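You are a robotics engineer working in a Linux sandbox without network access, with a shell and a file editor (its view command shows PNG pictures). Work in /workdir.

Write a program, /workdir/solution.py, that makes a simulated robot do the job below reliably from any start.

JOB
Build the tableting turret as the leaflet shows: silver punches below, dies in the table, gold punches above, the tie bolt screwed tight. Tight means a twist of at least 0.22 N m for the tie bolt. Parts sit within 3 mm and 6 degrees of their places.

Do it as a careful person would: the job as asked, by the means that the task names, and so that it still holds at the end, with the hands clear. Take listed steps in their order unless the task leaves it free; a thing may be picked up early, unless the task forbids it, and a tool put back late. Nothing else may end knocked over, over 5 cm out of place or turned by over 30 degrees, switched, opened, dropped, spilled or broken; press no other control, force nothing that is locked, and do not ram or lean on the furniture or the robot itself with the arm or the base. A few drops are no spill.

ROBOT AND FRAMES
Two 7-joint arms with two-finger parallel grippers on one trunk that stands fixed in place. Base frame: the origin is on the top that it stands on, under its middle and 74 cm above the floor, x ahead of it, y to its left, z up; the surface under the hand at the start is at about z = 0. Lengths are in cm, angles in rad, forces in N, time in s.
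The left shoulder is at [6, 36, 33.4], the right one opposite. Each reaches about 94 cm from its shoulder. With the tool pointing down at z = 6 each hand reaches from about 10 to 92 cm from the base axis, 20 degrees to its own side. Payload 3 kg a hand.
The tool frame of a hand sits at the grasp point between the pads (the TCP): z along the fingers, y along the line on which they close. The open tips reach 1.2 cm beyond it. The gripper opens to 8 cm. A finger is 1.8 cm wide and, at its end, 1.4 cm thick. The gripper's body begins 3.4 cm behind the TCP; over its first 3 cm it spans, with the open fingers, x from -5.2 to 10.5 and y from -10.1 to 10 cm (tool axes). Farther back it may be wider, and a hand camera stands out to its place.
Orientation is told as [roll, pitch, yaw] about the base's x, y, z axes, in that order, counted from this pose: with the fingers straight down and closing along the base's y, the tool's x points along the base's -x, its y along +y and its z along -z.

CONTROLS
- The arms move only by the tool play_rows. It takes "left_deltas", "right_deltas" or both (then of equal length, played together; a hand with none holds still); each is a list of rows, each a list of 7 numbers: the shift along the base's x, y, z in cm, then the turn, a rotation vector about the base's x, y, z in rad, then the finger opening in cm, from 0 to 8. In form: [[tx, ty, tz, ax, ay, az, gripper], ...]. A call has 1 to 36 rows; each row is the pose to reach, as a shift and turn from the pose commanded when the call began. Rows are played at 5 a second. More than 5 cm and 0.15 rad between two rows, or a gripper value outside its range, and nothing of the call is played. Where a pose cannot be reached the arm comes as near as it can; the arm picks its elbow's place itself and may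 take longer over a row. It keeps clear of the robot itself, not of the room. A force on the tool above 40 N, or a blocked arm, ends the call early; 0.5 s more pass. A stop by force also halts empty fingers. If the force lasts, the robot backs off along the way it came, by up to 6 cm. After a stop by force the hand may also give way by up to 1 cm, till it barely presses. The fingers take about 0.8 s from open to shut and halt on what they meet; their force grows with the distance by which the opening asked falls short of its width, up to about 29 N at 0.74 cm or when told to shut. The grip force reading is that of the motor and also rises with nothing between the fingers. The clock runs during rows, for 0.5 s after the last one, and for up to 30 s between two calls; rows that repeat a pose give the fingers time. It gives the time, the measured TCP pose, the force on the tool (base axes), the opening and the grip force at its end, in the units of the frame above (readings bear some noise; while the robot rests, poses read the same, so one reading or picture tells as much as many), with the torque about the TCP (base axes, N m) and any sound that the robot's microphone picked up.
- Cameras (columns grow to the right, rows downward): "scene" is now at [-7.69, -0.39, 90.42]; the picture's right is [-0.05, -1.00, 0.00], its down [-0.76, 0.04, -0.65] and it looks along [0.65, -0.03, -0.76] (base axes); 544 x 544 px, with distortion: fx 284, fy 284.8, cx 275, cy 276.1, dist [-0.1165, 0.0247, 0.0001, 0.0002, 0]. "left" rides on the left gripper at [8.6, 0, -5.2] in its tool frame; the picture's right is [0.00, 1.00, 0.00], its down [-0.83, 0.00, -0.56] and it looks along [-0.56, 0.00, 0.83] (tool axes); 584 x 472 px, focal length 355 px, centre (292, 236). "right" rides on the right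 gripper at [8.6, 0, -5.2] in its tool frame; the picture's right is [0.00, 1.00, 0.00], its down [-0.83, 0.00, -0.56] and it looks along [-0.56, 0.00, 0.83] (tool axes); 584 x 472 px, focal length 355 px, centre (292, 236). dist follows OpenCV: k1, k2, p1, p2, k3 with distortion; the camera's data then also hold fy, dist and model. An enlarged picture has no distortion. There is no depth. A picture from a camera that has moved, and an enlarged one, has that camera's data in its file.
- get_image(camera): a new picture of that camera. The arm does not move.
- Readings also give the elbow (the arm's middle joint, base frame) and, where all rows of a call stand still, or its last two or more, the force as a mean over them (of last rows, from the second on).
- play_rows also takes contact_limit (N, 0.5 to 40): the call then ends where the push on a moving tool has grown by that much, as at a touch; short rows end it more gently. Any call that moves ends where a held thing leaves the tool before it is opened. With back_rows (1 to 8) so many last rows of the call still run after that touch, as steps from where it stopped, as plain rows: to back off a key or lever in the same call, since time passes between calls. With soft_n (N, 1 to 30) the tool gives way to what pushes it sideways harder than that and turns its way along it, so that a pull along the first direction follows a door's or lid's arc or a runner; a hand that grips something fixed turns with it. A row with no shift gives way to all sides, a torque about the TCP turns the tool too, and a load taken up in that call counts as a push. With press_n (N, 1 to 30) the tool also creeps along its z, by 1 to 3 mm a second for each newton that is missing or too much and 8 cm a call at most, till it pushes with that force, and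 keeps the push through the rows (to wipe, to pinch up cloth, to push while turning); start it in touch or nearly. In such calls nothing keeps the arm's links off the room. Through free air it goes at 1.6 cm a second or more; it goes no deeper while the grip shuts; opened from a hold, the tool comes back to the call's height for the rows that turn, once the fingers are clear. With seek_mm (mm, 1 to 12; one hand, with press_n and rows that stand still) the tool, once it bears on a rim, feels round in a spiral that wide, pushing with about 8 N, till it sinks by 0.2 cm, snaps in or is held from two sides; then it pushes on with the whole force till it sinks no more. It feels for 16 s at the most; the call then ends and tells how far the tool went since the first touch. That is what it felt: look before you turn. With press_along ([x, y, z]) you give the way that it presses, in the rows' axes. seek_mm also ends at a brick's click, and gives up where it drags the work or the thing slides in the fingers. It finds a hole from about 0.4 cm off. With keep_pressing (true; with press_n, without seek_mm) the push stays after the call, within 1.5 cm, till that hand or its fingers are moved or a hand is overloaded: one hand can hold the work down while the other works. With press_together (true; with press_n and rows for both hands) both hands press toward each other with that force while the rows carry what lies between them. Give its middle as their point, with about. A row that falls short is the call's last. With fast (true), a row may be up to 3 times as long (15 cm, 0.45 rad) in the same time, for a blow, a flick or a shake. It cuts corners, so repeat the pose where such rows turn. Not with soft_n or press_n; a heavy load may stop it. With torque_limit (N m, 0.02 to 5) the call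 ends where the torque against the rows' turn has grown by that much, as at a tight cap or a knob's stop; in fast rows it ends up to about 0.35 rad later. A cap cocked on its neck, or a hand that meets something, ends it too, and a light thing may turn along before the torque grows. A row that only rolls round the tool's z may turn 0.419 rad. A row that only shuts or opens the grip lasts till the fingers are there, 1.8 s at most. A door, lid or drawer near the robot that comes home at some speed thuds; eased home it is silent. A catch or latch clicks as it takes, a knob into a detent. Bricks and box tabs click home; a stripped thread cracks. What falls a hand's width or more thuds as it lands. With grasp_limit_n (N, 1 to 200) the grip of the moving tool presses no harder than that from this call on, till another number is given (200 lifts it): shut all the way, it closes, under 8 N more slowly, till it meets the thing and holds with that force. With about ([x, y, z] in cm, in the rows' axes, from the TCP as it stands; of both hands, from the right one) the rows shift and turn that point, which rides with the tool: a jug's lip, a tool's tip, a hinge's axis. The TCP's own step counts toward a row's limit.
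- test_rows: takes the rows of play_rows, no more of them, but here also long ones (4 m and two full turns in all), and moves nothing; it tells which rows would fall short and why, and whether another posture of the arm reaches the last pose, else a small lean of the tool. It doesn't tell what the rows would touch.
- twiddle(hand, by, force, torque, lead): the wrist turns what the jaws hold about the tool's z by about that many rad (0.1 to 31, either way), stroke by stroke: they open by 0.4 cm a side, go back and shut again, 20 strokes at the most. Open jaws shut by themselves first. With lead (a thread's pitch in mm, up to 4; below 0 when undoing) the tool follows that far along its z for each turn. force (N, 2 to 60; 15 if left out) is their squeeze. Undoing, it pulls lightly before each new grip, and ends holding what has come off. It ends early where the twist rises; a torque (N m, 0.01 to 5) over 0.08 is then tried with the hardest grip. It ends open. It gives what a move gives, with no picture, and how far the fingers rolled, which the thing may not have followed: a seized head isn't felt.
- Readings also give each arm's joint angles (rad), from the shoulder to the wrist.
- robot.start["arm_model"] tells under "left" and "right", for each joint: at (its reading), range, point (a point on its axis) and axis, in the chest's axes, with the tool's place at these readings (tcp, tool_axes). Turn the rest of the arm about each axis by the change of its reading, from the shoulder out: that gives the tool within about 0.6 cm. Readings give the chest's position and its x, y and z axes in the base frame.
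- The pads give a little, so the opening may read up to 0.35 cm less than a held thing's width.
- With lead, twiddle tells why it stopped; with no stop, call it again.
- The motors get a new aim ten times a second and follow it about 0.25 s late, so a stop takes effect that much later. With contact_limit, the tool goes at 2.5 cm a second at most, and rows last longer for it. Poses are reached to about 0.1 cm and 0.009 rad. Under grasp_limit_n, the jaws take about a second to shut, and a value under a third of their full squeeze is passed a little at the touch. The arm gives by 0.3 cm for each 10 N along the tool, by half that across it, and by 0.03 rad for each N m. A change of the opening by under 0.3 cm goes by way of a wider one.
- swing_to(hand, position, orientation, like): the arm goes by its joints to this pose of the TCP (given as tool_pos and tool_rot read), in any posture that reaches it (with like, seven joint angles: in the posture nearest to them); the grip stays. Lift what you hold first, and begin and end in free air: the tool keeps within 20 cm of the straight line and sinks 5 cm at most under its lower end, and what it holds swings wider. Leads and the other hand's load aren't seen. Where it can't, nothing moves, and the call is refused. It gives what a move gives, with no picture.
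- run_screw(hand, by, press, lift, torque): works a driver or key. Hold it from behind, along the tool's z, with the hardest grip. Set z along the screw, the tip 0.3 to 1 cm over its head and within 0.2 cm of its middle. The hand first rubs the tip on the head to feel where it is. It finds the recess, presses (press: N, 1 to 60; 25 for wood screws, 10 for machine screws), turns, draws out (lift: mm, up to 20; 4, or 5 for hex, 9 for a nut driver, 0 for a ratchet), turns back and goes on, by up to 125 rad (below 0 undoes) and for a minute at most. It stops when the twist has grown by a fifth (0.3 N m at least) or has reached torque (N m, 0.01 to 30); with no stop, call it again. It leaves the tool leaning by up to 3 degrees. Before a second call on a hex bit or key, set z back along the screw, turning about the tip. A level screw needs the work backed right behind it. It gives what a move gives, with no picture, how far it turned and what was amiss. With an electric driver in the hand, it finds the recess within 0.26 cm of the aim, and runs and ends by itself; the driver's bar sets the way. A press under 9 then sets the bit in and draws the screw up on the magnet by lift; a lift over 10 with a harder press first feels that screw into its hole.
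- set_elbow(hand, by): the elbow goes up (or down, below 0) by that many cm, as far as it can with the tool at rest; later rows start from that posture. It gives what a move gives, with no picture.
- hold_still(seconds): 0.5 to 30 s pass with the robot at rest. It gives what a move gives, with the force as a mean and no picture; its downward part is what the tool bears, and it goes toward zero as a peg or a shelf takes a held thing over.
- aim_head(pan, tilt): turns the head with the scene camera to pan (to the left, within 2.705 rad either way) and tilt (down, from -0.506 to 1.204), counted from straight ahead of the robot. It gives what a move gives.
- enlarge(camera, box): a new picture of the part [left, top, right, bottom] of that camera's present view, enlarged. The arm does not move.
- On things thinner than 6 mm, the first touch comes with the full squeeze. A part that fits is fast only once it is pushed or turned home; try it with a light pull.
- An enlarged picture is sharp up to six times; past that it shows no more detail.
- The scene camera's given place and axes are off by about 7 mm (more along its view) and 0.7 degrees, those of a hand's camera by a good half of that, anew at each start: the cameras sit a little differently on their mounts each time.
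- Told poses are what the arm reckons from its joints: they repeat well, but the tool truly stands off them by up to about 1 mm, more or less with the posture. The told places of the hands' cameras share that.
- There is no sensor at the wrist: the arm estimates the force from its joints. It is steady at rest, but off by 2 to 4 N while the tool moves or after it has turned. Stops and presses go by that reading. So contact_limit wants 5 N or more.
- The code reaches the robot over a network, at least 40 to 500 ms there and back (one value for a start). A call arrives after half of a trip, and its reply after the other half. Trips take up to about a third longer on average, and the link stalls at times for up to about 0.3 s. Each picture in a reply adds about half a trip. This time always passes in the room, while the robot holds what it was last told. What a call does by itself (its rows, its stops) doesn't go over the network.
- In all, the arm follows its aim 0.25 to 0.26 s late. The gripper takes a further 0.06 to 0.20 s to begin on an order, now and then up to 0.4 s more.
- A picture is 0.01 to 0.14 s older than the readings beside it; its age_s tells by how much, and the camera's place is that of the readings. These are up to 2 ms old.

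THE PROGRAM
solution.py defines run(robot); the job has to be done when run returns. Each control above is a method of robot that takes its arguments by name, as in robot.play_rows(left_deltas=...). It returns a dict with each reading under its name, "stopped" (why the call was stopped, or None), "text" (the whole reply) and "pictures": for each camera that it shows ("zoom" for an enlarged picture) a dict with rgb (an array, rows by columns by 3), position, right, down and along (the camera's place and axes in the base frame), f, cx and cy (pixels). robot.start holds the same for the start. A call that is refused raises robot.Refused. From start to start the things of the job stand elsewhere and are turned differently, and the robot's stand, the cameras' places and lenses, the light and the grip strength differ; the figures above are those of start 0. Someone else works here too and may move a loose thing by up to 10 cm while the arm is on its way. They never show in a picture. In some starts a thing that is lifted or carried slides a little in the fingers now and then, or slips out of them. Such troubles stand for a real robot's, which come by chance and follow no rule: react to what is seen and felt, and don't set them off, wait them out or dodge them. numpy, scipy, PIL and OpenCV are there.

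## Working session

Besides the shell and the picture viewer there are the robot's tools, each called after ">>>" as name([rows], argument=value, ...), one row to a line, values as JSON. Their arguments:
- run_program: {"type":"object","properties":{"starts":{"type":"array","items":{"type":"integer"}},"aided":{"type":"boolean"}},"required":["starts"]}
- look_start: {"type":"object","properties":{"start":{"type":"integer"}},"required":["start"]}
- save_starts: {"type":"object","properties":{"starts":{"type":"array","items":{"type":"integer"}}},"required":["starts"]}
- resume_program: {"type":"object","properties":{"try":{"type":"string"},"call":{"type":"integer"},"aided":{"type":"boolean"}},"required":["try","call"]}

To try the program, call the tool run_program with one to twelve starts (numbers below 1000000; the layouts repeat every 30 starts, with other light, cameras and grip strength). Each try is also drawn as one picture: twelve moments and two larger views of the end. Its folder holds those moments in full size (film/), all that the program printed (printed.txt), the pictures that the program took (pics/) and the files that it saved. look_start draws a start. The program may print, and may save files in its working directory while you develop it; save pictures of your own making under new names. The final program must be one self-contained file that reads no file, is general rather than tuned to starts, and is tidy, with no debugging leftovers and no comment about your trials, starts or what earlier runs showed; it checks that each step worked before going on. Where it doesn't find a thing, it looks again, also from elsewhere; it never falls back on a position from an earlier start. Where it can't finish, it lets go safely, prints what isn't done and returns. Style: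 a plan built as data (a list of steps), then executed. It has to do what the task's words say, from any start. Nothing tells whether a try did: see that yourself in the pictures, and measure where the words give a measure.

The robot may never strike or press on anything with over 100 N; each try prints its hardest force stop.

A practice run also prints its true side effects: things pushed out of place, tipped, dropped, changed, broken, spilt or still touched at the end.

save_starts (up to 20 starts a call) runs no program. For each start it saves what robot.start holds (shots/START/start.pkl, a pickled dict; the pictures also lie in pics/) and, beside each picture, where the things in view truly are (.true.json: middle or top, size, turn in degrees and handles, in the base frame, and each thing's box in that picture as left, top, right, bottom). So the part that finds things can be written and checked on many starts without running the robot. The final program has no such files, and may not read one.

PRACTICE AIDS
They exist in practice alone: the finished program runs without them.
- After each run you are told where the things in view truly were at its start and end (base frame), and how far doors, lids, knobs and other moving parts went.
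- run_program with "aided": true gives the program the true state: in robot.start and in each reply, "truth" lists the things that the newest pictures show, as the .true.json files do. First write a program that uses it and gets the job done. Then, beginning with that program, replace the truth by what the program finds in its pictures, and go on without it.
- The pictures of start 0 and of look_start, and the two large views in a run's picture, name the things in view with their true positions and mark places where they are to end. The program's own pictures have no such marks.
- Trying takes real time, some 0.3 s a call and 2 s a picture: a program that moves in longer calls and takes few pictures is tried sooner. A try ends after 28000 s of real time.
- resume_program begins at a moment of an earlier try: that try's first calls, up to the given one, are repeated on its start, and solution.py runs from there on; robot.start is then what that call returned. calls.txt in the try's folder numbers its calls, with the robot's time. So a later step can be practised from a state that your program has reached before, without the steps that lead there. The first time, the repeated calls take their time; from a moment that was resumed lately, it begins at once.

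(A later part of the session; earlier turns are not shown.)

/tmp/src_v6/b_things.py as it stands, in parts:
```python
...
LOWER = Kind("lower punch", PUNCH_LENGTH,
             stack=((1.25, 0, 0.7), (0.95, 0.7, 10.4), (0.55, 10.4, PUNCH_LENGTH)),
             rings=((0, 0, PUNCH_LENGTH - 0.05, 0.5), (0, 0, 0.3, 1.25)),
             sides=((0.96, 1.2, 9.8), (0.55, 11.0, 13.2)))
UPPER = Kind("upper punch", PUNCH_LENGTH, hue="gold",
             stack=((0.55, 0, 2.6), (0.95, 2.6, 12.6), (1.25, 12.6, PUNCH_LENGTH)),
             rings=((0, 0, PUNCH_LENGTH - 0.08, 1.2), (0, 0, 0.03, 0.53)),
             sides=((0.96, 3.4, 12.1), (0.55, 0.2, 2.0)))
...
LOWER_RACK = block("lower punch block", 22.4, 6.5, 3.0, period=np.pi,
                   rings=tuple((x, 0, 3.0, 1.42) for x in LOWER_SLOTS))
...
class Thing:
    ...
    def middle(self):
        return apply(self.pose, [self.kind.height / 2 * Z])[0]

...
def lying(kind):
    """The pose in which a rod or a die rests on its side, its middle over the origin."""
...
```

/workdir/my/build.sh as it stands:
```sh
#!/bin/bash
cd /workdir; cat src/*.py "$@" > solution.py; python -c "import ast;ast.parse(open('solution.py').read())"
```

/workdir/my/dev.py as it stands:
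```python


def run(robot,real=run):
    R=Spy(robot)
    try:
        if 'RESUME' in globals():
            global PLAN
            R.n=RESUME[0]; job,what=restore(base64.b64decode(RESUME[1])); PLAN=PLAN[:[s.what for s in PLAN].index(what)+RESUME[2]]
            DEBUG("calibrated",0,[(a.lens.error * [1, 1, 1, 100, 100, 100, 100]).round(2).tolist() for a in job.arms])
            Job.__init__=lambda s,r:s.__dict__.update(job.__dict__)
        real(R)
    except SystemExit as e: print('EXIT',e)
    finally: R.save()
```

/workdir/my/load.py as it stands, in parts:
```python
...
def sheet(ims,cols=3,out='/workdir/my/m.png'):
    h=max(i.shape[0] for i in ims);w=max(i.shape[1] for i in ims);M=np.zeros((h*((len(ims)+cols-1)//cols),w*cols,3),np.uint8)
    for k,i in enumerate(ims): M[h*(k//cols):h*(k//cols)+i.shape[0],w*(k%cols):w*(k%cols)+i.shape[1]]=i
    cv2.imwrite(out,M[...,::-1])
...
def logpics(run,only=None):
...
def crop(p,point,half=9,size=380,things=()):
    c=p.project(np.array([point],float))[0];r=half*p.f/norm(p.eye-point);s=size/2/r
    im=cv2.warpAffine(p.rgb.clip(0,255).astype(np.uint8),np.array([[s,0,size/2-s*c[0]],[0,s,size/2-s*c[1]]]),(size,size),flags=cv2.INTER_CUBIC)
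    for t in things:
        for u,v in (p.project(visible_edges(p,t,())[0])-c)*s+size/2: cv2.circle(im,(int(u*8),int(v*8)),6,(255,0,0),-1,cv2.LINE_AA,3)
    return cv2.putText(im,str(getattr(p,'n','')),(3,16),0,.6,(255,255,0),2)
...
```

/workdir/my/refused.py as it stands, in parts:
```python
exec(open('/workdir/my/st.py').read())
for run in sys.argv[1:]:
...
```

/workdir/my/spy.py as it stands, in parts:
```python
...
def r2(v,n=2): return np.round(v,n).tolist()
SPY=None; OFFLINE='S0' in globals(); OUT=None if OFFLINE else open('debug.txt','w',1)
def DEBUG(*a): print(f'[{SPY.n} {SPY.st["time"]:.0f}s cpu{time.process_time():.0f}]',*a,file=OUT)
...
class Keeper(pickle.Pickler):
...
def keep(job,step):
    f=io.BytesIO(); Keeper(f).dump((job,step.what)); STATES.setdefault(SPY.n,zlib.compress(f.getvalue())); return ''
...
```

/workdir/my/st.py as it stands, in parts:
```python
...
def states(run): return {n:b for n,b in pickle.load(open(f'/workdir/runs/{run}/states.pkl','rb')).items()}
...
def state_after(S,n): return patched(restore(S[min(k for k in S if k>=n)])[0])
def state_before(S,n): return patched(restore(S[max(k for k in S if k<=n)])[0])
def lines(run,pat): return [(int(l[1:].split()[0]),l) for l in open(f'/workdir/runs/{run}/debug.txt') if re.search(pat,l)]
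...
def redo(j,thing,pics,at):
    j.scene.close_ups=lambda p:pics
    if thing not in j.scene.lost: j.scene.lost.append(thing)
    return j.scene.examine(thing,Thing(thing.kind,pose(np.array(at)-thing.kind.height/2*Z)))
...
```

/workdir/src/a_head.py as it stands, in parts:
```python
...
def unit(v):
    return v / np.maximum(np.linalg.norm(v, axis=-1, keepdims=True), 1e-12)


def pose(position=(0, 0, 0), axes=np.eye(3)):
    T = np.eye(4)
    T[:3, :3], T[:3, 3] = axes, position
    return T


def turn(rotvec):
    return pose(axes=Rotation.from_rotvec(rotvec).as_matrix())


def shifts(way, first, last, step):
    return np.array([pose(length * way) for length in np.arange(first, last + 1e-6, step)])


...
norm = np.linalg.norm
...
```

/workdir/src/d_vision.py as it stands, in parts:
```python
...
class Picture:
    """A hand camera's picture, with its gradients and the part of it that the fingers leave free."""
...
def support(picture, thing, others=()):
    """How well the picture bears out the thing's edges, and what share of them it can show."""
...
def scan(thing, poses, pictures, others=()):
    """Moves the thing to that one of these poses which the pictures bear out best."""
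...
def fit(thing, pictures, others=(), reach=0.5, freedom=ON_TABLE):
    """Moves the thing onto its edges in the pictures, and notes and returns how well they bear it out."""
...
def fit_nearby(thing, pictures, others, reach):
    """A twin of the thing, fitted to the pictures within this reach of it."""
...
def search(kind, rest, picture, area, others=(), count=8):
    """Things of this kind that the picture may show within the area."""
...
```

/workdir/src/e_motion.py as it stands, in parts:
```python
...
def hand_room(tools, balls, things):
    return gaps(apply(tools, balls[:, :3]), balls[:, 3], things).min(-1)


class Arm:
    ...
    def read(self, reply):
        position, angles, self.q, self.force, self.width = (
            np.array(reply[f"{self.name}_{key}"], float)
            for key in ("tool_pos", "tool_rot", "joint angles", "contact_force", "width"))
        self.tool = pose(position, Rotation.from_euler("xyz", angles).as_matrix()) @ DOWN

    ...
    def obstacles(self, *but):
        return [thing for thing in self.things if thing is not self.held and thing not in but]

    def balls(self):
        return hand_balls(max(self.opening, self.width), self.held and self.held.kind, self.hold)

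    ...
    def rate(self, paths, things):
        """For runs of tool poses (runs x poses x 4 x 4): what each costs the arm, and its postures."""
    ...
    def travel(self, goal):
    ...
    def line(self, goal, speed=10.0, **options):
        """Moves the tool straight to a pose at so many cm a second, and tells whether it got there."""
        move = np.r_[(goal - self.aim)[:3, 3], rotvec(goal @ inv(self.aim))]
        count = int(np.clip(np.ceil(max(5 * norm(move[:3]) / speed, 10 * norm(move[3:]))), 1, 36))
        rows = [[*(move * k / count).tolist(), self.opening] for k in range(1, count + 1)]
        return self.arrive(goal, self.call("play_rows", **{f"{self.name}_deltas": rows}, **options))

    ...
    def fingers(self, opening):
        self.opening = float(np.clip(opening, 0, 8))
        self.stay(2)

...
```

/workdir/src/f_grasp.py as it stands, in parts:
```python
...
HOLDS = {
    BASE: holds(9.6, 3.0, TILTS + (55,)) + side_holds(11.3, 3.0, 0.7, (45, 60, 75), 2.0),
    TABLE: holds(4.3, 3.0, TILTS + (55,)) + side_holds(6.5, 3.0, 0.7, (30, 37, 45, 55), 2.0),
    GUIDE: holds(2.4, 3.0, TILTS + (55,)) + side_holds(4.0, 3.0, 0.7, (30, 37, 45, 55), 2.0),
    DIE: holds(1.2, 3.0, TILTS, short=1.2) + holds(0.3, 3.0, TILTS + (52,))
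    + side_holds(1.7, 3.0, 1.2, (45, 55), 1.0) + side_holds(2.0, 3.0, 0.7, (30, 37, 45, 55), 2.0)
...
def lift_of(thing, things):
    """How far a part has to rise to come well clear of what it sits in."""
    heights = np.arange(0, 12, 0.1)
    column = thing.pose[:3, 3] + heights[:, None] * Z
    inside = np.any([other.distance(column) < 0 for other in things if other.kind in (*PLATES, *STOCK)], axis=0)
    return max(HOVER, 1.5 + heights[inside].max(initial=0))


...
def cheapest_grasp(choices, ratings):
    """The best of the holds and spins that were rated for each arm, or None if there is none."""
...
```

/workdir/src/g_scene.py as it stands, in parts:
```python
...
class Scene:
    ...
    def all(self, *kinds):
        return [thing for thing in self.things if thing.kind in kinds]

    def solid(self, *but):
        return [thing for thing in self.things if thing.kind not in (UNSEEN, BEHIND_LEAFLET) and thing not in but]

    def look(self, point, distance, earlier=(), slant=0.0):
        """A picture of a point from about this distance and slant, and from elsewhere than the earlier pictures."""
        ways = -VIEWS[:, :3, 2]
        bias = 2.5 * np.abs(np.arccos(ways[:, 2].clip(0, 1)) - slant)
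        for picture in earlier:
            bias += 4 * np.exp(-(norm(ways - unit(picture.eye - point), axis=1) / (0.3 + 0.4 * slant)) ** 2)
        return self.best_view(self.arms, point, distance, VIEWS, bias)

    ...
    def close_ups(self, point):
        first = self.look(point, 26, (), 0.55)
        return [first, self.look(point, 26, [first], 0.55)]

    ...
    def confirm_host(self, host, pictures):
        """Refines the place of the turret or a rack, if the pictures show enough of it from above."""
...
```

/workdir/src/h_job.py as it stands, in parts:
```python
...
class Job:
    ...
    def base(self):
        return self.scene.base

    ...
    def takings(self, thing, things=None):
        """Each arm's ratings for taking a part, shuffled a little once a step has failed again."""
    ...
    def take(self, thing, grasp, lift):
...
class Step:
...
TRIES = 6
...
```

View /workdir/my/m.png

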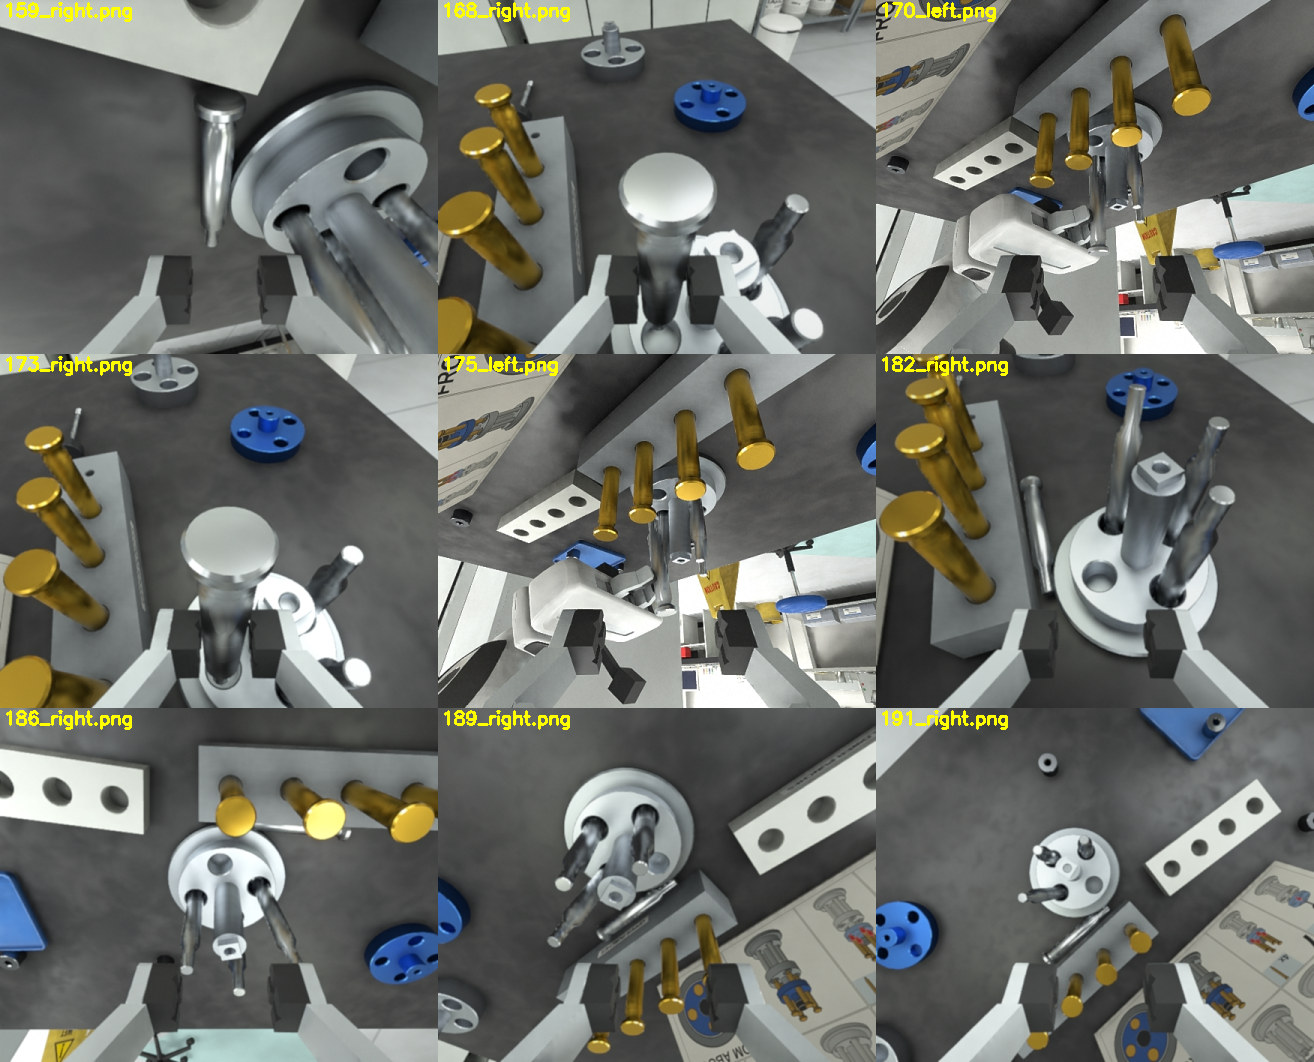

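```bash
cd /workdir; ls runs/036_start92/pics/*.png | sed 's/.*\///;s/.png//' | sed -n '18,40p' | tr '\n' ' '; sed -n '60,99p' runs/036_start92/calls.txt | awk '{printf "%s:%s(%s) ", $1,substr($4,1,3),int($2)}'; grep -v "  # " runs/037_start92/debug.txt | sed -n '14,60p' | cut -c1-200
```

```text
049_left 051_left 055_left 066_left 069_left 078_left 081_left 084_left 093_left 100_left 102_left 110_left 117_left 121_right 128_right 135_right 141_left 150_left 155_left 159_right 168_right 170_left 173_right 60:swi(171) 61:get(171) 62:swi(175) 63:get(175) 64:swi(191) 65:get(191) 66:pla(193) 67:pla(196) 68:pla(197) 69:pla(199) 70:swi(201) 71:swi(203) 72:swi(204) 73:get(204) 74:pla(206) 75:pla(210) 76:pla(212) 77:pla(214) 78:pla(215) 79:get(216) 80:swi(222) 81:get(222) 82:pla(224) 83:pla(227) 84:pla(228) 85:pla(230) 86:swi(233) 87:swi(234) 88:get(234) 89:pla(237) 90:pla(240) 91:pla(242) 92:pla(244) 93:pla(245) 94:get(246) 95:swi(251) 96:swi(253) 97:get(254) 98:pla(255) 99:pla(258) [40 91s cpu123] STEP bring the turret base within reach 
[40 91s cpu130] site [-4.5, -3.0, 0.0] 8.66 [] 0
[40 91s cpu132] take turret base [77.4, -1.0, 6.6] left cost 0.6 w 3.0 tilt 15
[42 123s cpu132]    seen 0.96 moved [-0.05, 0.04, -0.0] ('off', [-0.07, 0.09, -0.03], 'tilt', 0, 'yaw', np.float64(0.5))
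[45 130s cpu132]    shut 2.96 err [-0.06, -0.01, 0.06] F [0.1, -1.3, -0.7]
[46 131s cpu132]    drag [-4.5, -3.0]
[51 139s cpu133]    seen 0.94 moved [0.09, 0.01, -0.0] ('off', [-0.09, 0.05, -0.03], 'tilt', 0, 'yaw', np.float64(0.4))
[51 139s cpu133] STEP lay out the parts within reach 
[51 139s cpu139] STEP fit lower punch 1 of 4 
[51 139s cpu143] take lower punch [62.5, -14.8, 7.5] left cost 0.75 w 1.1 tilt 15
[53 152s cpu143]    seen 0.98 moved [-0.12, 0.08, -0.0] ('off', [-0.09, 0.15, -0.03], 'tilt', 0)
[56 159s cpu143]    shut 1.07 err [-0.05, 0.04, 0.02] F [-1.5, -0.3, 0.7]
[57 161s cpu143]  
[57 161s cpu143] TROUBLE the lower punch slipped out of the left hand 
[62 171s cpu147]    examined [62.4, -14.8, 6.7] [([62.5, -14.8, 7.5], 0, 1.04), ([62.5, -14.8, 7.5], 0, 0.92), ([62.5, -14.8, 7.5], 0, 0.92)]
[62 171s cpu147]    found lower punch [62.53, -14.84, 7.47] lean 0.0 True ('off', [-0.07, -0.04, -0.03], 'tilt', 0)
[62 171s cpu153] STEP fit lower punch 1 of 4 
[62 171s cpu156] take lower punch [61.8, -20.3, 7.5] left cost 0.72 w 1.1 tilt 15
[64 185s cpu156]    seen 0.93 moved [-0.15, 0.03, 0.0] ('off', [-0.16, 0.06, -0.03], 'tilt', 0)
[67 192s cpu156]    shut 1.07 err [-0.01, 0.01, 0.04] F [-0.7, 1.7, 0.3]
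[68 193s cpu156]    put [76.9, -2.6, 1.2] cost 0.23
[72 198s cpu157]    host 0.71 0.99 moved [-0.02, -0.03, -0.0] ('off', [-0.11, 0.02, -0.03], 'tilt', 0, 'yaw', np.float64(0.4))
[72 198s cpu158]    held ('off', [-0.09, -0.04, 0.12], 'tilt', 0) grip 0.17 0.96 0.01 w 1.07
[75 206s cpu158]    lowered; left -0.01 err [0.04, -0.03] F [-1.6, 0.4, 3.6]
[78 210s cpu158]    host 0.96 0.97 moved [0.01, 0.0, -0.0] ('off', [-0.1, 0.02, -0.03], 'tilt', 0, 'yaw', np.float64(0.3))
[78 210s cpu158]    rest lower punch 0.88 moved [0.01, 0.02, -0.01] ('off', [-0.1, -0.0, -0.03], 'tilt', 0)
[78 210s cpu158] STEP fit lower punch 2 of 4 
[78 210s cpu161] take lower punch [62.5, -14.8, 7.5] left cost 0.31 w 1.1 tilt 0
[80 216s cpu162]    seen 0.98 moved [-0.08, 0.07, -0.0] ('off', [-0.15, 0.03, -0.03], 'tilt', 0)
[83 222s cpu162]    shut 1.07 err [-0.02, -0.01, 0.02] F [-0.4, -0.8, -2.0]
[84 224s cpu162]    put [72.3, 0.2, 1.2] cost 0.18
[87 228s cpu163]    host 0.73 0.99 moved [0.09, -0.03, -0.0] ('off', [-0.02, -0.0, -0.03], 'tilt', 0, 'yaw', np.float64(0.4))
[87 228s cpu164]    held ('off', [0.01, -0.06, -0.03], 'tilt', 0) grip 0.05 0.96 0.0 w 1.07
[90 236s cpu164]    lowered; left -0.01 err [0.01, -0.05] F [-2.0, 1.2, 3.6]
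[93 240s cpu164]    host 0.88 0.98 moved [-0.05, -0.0, -0.0] ('off', [-0.06, -0.01, -0.03], 'tilt', 0, 'yaw', np.float64(0.4))
[93 240s cpu164]    rest lower punch 0.94 moved [-0.03, 0.0, -0.01] ('off', [-0.04, -0.01, -0.03], 'tilt', 0)
[93 240s cpu164] STEP fit lower punch 3 of 4 
[93 240s cpu167] take lower punch [61.0, -25.7, 7.5] left cost 0.79 w 1.1 tilt 15
[95 246s cpu167]    seen 0.89 moved [-0.03, -0.01, -0.0] ('off', [-0.0, 0.06, -0.03], 'tilt', 0)
[98 253s cpu167]    shut 1.07 err [0.04, -0.02, 0.01] F [0.7, -0.1, 0.2]
[99 254s cpu167]    put [74.1, -7.2, 1.2] cost 0.25
[102 257s cpu167]    host 0.47 0.89 moved [0.02, -0.0, -0.0] ('off', [-0.04, -0.01, -0.03], 'tilt', 0, 'yaw', np.float64(0.3))
[102 257s cpu168]    held ('off', [-0.02, 0.05, -0.02], 'tilt', 0) grip 0.18 0.87 -0.0 w 1.07
[105 265s cpu168]    lowered; left -0.03 err [0.05, -0.02] F [-1.3, 2.1, 3.9]
[108 269s cpu168]    host 0.55 0.98 moved [-0.02, 0.04, -0.0] ('off', [-0.06, 0.03, -0.03], 'tilt', 0, 'yaw', np.float64(0.3))
[108 269s cpu168]    rest lower punch 0.88 moved [-0.01, -0.01, 0.0] ('off', [-0.08, 0.04, -0.03], 'tilt', 0)
[108 269s cpu168] STEP fit lower punch 4 of 4 
```

```bash
cd /workdir; export OMP_NUM_THREADS=1 OPENBLAS_NUM_THREADS=1; cat >> my/st.py <<'E'
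def rawpic(run,n,j,opening):
    f=glob.glob(f'/workdir/runs/{run}/pics/{n:03d}_*.png')[0]; d=json.load(open(f[:-3]+'json')); d['rgb']=cv2.imread(f)[...,::-1]
    p=Picture(d,j.arms['right' in f].lens,opening); p.n=n; return p
def flipped(rod): return replace(rod,pose=rod.pose@pose(rod.kind.height*Z)@turn(np.pi*X))
E
cat > /tmp/t1.py <<'E'
exec(open('/workdir/my/st.py').read())
j=state_before(states('037_start92'),51); R='036_start92'
P={n:rawpic(R,n,j,w) for n,w in ((78,3),(81,3),(159,3.3))}
j.scene.confirm_host(j.base,[P[78],P[81]]) if 0 else None
b=fit_nearby(j.base,[P[78],P[81]],j.scene.solid(),.5); j.base.pose=b.pose; print(b.middle,b.support)
t=min(j.scene.all(LOWER),key=lambda t:-t.middle[1]); t.place=None
OUT=sys.stdout
f=redo(j,t,[P[78],P[81]],(67,-10,6.7)); print(f.middle,f.pose[:3,2],f.support)
o=j.scene.solid(t)
for ps in ([78],[81],[78,81],[159]):
    ps=[P[n] for n in ps]
    for k in (0,1):
        tw=replace(f,pose=pose(f.middle)@turn(k*np.pi*Z)@pose(-f.middle)@f.pose)
        scan(tw,tw.pose@shifts(Z,-4,4,.1),ps,o); fit(tw,ps,o,.25); print([p.n for p in ps],k,r2(tw.middle),r2(tw.pose[:3,2]),r2(tw.support),[r2(support(p,tw,o)) for p in ps])
sheet([crop(p,f.middle,10,440,[f]) for p in P.values()])
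E
python /tmp/t1.py
```

```text
[73.11988348 -3.45352911  6.56999902] 0.9647043128127534
[0 0s cpu7]    examined [67.0, -10.0, 6.7] [([73.6, -11.8, 1.0], 92, 0.75), ([73.7, -11.9, 1.2], 88, 0.75), ([73.6, -11.7, 1.4], 87, 0.74)]
[ 73.63325404 -11.83461609   1.0465585 ] [-0.96745889 -0.25112268 -0.03099503] 0.6967246505464708
[78] 0 [73.62, -11.85, 1.05] [-0.97, -0.24, -0.03] 0.67 [[0.67, 0.85]]
[78] 1 [73.45, -11.84, 1.05] [0.97, 0.26, -0.03] 0.7 [[0.7, 0.88]]
[81] 0 [73.76, -11.78, 1.05] [-0.97, -0.25, -0.03] 0.75 [[0.75, 0.84]]
[81] 1 [73.85, -11.81, 1.04] [0.96, 0.26, -0.03] 0.64 [[0.64, 0.83]]
[78, 81] 0 [73.63, -11.83, 1.05] [-0.97, -0.25, -0.03] 0.72 [[0.69, 0.84], [0.75, 0.83]]
[78, 81] 1 [73.42, -11.92, 1.06] [0.96, 0.26, -0.03] 0.67 [[0.7, 0.88], [0.64, 0.84]]
[159] 0 [74.81, -11.51, 1.08] [-0.97, -0.25, -0.03] 0.67 [[0.67, 0.92]]
[159] 1 [73.96, -11.72, 1.03] [0.97, 0.23, -0.03] 0.62 [[0.62, 0.93]]
```

View /workdir/my/m.png

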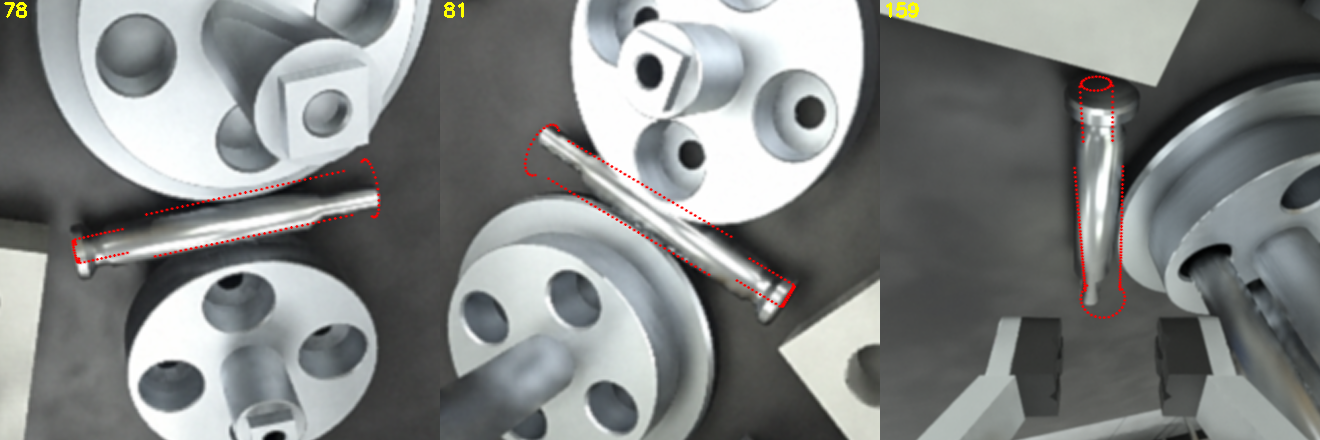

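```bash
cd /workdir; export OMP_NUM_THREADS=1 OPENBLAS_NUM_THREADS=1; grep -E "found (lower|upper) punch .* lean (7|8|9|10)[0-9]" runs/0*/debug.txt | cut -c6-150; cat > /tmp/t3.py <<'E'
exec(open('/workdir/my/st.py').read())
CASES=[]
for f in sorted(glob.glob('/workdir/runs/0*/debug.txt')):
    run=f.split('/')[3]
    for n,l in lines(run,r'found (lower|upper) punch .* lean (7|8|9|10)\d'):
        try:
            S=states(run); j=state_after(S,n); at=eval(re.search(r'punch (\[.*?\])',l)[1])
            t=min(j.scene.all(LOWER,UPPER),key=lambda t:norm(t.middle-at))
            if norm(t.middle-at)>.5: print('skip',run,n); continue
            P=[p for p in logpics(run,range(n-14,n+1)) if norm(p.eye-t.middle)<40 and support(p,t,j.scene.solid())[1]>.3][-2:]
            if P: CASES.append((run,n,t,P,j.scene.solid(t)))
        except Exception as e: print(run,n,repr(e)[:80])
j=state_before(states('037_start92'),51); R='036_start92'
P=[rawpic(R,n,j,3) for n in (78,81)]
t=min(j.scene.all(LOWER),key=lambda t:-t.middle[1]); t.place=None
t.pose=pose((73.5,-11.85,0))@turn(.25*Z)@lying(LOWER); fit(t,P,j.scene.solid(),.25)
CASES.append((R,63,t,P,j.scene.solid(t)))
for c in CASES:
    for p in c[3]: p.truth=None
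f=open('/tmp/cases.pkl','wb'); Keeper(f).dump(CASES); f.close()
print(len(CASES))
sheet([crop(P[-1],t.middle,8.5,220,[t]) for _,_,t,P,_ in CASES],6)
E
python /tmp/t3.py
```

```text
025_start38/debug.txt:[209 498s cpu197]    found lower punch [27.62, -18.05, 0.98] lean 91.78 False ('off', [-40.88, -16.45, -6.92], 'tilt', 0)
027_start35/debug.txt:[134 346s cpu184]    found lower punch [28.37, -10.34, 1.05] lean 91.78 False ('off', [-32.63, 4.46, -6.45], 'tilt', 0)
027_start35/debug.txt:[170 438s cpu213]    found lower punch [73.72, -24.76, 1.06] lean 91.78 False ('off', [-0.38, -0.06, -0.54], 'tilt', 88)
027_start35/debug.txt:[186 484s cpu227]    found lower punch [58.67, -35.86, 0.94] lean 91.78 False ('off', [-0.33, 0.04, -0.16], 'tilt', 92)
027_start35/debug.txt:[253 628s cpu257]    found lower punch [75.5, 18.16, 1.06] lean 91.78 False ('off', [-0.1, -0.14, -0.04], 'tilt', 92)
027_start35/debug.txt:[266 688s cpu291]    found lower punch [74.74, 15.49, 0.98] lean 91.78 False ('off', [-0.26, -0.01, -0.02], 'tilt', 92)
027_start35/debug.txt:[316 793s cpu311]    found lower punch [26.85, 12.62, 1.07] lean 91.78 False ('off', [-42.75, 18.02, -6.83], 'tilt', 0)
027_start36/debug.txt:[82 215s cpu146]    found lower punch [80.69, -14.34, 3.05] lean 89.72 False ('off', [-0.11, -0.14, 0.45], 'tilt', 89)
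027_start36/debug.txt:[96 276s cpu192]    found lower punch [80.69, -14.33, 3.05] lean 89.72 False ('off', [-0.11, -0.13, 0.45], 'tilt', 89)
027_start36/debug.txt:[126 374s cpu246]    found lower punch [80.51, -14.49, 3.05] lean 89.72 False ('off', [-0.29, -0.29, 0.45], 'tilt', 89)
027_start36/debug.txt:[132 415s cpu289]    found lower punch [80.92, -14.43, 2.52] lean 90.36 False ('off', [0.12, -0.23, -0.08], 'tilt', 89)
027_start36/debug.txt:[163 516s cpu335]    found lower punch [80.82, -14.45, 2.52] lean 90.36 False ('off', [0.02, -0.25, -0.08], 'tilt', 89)
029_start41/debug.txt:[83 208s cpu174]    found lower punch [66.47, 5.54, 1.07] lean 91.78 False ('off', [-0.03, 0.14, -0.03], 'tilt', 92)
029_start41/debug.txt:[196 455s cpu294]    found lower punch [68.04, 4.83, 1.06] lean 91.78 False ('off', [-0.16, 0.33, 0.06], 'tilt', 92)
029_start41/debug.txt:[216 499s cpu303]    found lower punch [67.28, 5.36, 1.07] lean 91.78 False ('off', [-0.12, -0.04, 0.07], 'tilt', 92)
029_start41/debug.txt:[232 533s cpu308]    found lower punch [66.0, 6.86, 0.96] lean 97.09 False ('off', [-0.3, 0.76, -0.04], 'tilt', 92)
029_start41/debug.txt:[241 552s cpu317]    found lower punch [65.55, 6.65, 2.36] lean 101.84 False ('off', [-0.75, 0.55, 1.36], 'tilt', 92)
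029_start41/debug.txt:[249 578s cpu331]    found lower punch [65.55, 6.67, 2.36] lean 101.84 False ('off', [-0.75, 0.57, 1.36], 'tilt', 92)
029_start41/debug.txt:[253 593s cpu342]    found lower punch [65.6, 6.63, 2.36] lean 101.84 False ('off', [-0.7, 0.53, 1.36], 'tilt', 92)
029_start41/debug.txt:[259 612s cpu353]    found lower punch [65.55, 6.66, 2.36] lean 101.84 False ('off', [-0.75, 0.56, 1.36], 'tilt', 92)
029_start41/debug.txt:[263 625s cpu363]    found lower punch [65.54, 6.63, 2.36] lean 101.84 False ('off', [-0.76, 0.53, 1.36], 'tilt', 92)
030_start84/debug.txt:[104 237s cpu203]    found lower punch [29.67, 18.83, 0.6] lean 95.64 False ('off', [-0.13, -0.27, -0.5], 'tilt', 92)
skip 027_start35 266
skip 029_start41 196
skip 029_start41 216
18
```

View /workdir/my/m.png

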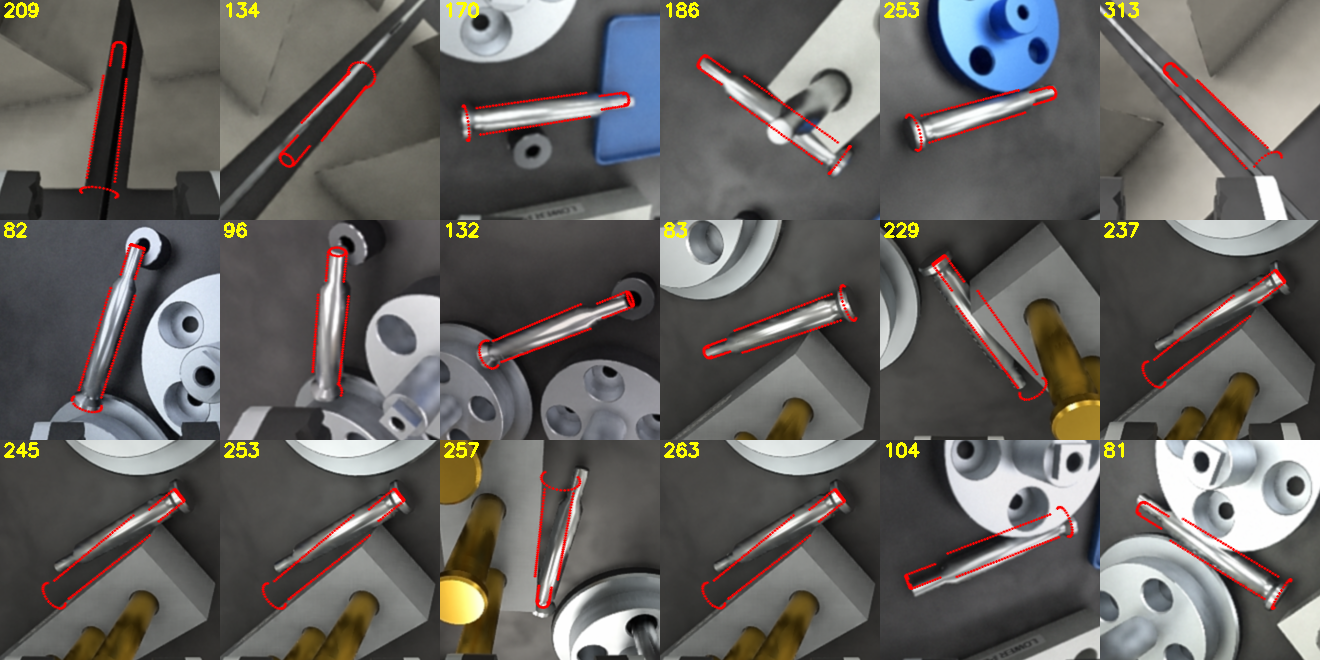

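```bash
cd /workdir; export OMP_NUM_THREADS=1 OPENBLAS_NUM_THREADS=1; cat my/fault.py; cat > /tmp/t3.py <<'E'
exec(open('/workdir/my/st.py').read())
for run,n in (('029_start41',83),('027_start35',253),('027_start35',186),('030_start84',104)):
    p=logpics(run,[n])[0]; j=state_after(states(run),n)
    print([t for t in p.truth if t['name']=='lower punch' and t['tilt']>30], [r2(np.degrees(np.arctan2(t.pose[1,2],t.pose[0,2]))) for t in j.scene.all(LOWER) if not t.upright])
E
python /tmp/t3.py
```

```text
# practice only: lets go of carried parts now and then, to exercise the recovery
FAULT=dict(rng=None,left=4,plan=None)
CHANCE={LOWER:0,TABLE:.4,DIE:.4,GUIDE:.5,BOLT:0,UPPER:.4}
def _hover(s,arm,place,real=Job.hover):
    F=FAULT
    if F['rng'] is None: F['rng']=np.random.default_rng(int(np.asarray(SPY.start['pictures']['left']['rgb'],np.int64).sum()))
    if F['left'] and F['rng'].random()<CHANCE[arm.held.kind]:
        F['left']-=1; F['plan']=min(1,F['rng'].uniform(0,1.1))
    return real(s,arm,place)
def _travel(s,goal,real=Arm.travel):
    share=FAULT['plan']
    if share is None or not s.held: return real(s,goal)
    FAULT['plan']=None; s.other.park(); way=np.vstack([s.q,s.route(goal)]); at=share*(len(way)-1)-1e-6; k=max(int(at),0)
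    for q in way[1:k+1]: s.swing(q)
    s.swing(way[k]+(at-k)*(way[k+1]-way[k]))
    DEBUG('FAULT drop',s.held.kind.name,r2(share),r2(s.held.middle,1))
    SPY.play_rows(**{s.name+'_deltas':[[0.]*6+[float(s.hold.opening)]]*3+[[0.]*7]*4})
    for q in way[k+1:]: s.swing(q)
Job.hover=_hover; Arm.travel=_travel
[{'name': 'lower punch', 'centre': [66.5, 5.4, 1.1], 'size': [2.5, 2.5, 13.3], 'yaw': 157.0, 'tilt': 92, 'foot_top_z': [-0.9, 3.1]}] [68.07]
[{'name': 'lower punch', 'centre': [75.6, 18.3, 1.1], 'size': [2.5, 2.5, 13.3], 'yaw': -117.0, 'tilt': 92, 'foot_top_z': [-0.9, 3.1]}, {'name': 'lower punch', 'centre': [143.9, -19.2, -72.9], 'size': [2.5, 2.5, 13.3], 'yaw': 54.0, 'tilt': 92, 'foot_top_z': [-74.9, -70.9]}] [-31.1, -89.56]
[{'name': 'lower punch', 'centre': [59.0, -35.9, 1.1], 'size': [2.5, 2.5, 13.3], 'yaw': 99.0, 'tilt': 92, 'foot_top_z': [-0.9, 3.1]}, {'name': 'lower punch', 'centre': [143.9, -19.2, -72.9], 'size': [2.5, 2.5, 13.3], 'yaw': 54.0, 'tilt': 92, 'foot_top_z': [-74.9, -70.9]}] [-169.48, -89.56]
[{'name': 'lower punch', 'centre': [29.8, 19.1, 1.1], 'size': [2.5, 2.5, 13.3], 'yaw': 12.0, 'tilt': 92, 'foot_top_z': [-0.6, 2.8]}] [-69.13]
```

```bash
cd /workdir; cat > my/collect.py <<'E'


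def _collect(job):
    rng=np.random.default_rng(int(np.asarray(SPY.start['pictures']['left']['rgb'],np.int64).sum())); sc=job.scene
    job.site=job.base.pose[:3,3]
    def fallen():
        return [t for t in SPY.truth if t['name'] in('lower punch','upper punch') and t['tilt']>8 and t['centre'][2]>0]
    for thing in sc.all(LOWER)+sc.all(UPPER)[:1]:
        try:
            g=cheapest_grasp(HOLDS[thing.kind],job.takings(thing)); job.take(thing,g,lift_of(thing,sc.solid(thing))); arm=g.arm
            for _ in range(60):
                spot=(thing.middle+rng.uniform(0,.8)*(job.site-thing.middle)+rng.normal(0,7,3))*[1,1,0]+rng.uniform(5,11)*Z
                T=pose(spot-thing.pose[:3,3])@arm.tool
                c,q=arm.rate(T[None,None],arm.obstacles())
                if np.isfinite(c[0]) and hand_room(T,arm.balls(),arm.obstacles())>1 and abs(spot[1])<38: break
            arm.travel(q[0,0]); arm.line(pose(arm.aim[:3,3])@turn(.2*unit(rng.normal(0,1,3)*[1,1,0]))@pose(axes=arm.aim[:3,:3]))
            arm.held=None; arm.fingers(4); sc.things.remove(thing); arm.line(pose(8*Z)@arm.aim)
        except Trouble as e: DEBUG('TROUBLE',e); job.arms[0].held=job.arms[1].held=None
    keep(job,Step('collect',None))
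    mid=(sc.all(LOWER_RACK)[0].middle+job.site)/2*[1,1,0]
    a=sc.look(mid,45); F=fallen(); sc.look(mid,45,[a]); F+=[t for t in fallen() if t not in F]
    for t in F:
        with suppress(Trouble):
            DEBUG('CASE',t); sc.close_ups(np.array(t['centre'])+rng.normal(0,2,3)*[1,1,0]); DEBUG('CLOSE')
            sc.look(np.array(t['centre']),16,(),.4); DEBUG('NEAR')
PLAN=PLAN[:2]+[Step('collect',_collect)]; TRIES=1
E
my/build.sh my/spy.py my/collect.py my/dev.py
```

```text
(no output)
```

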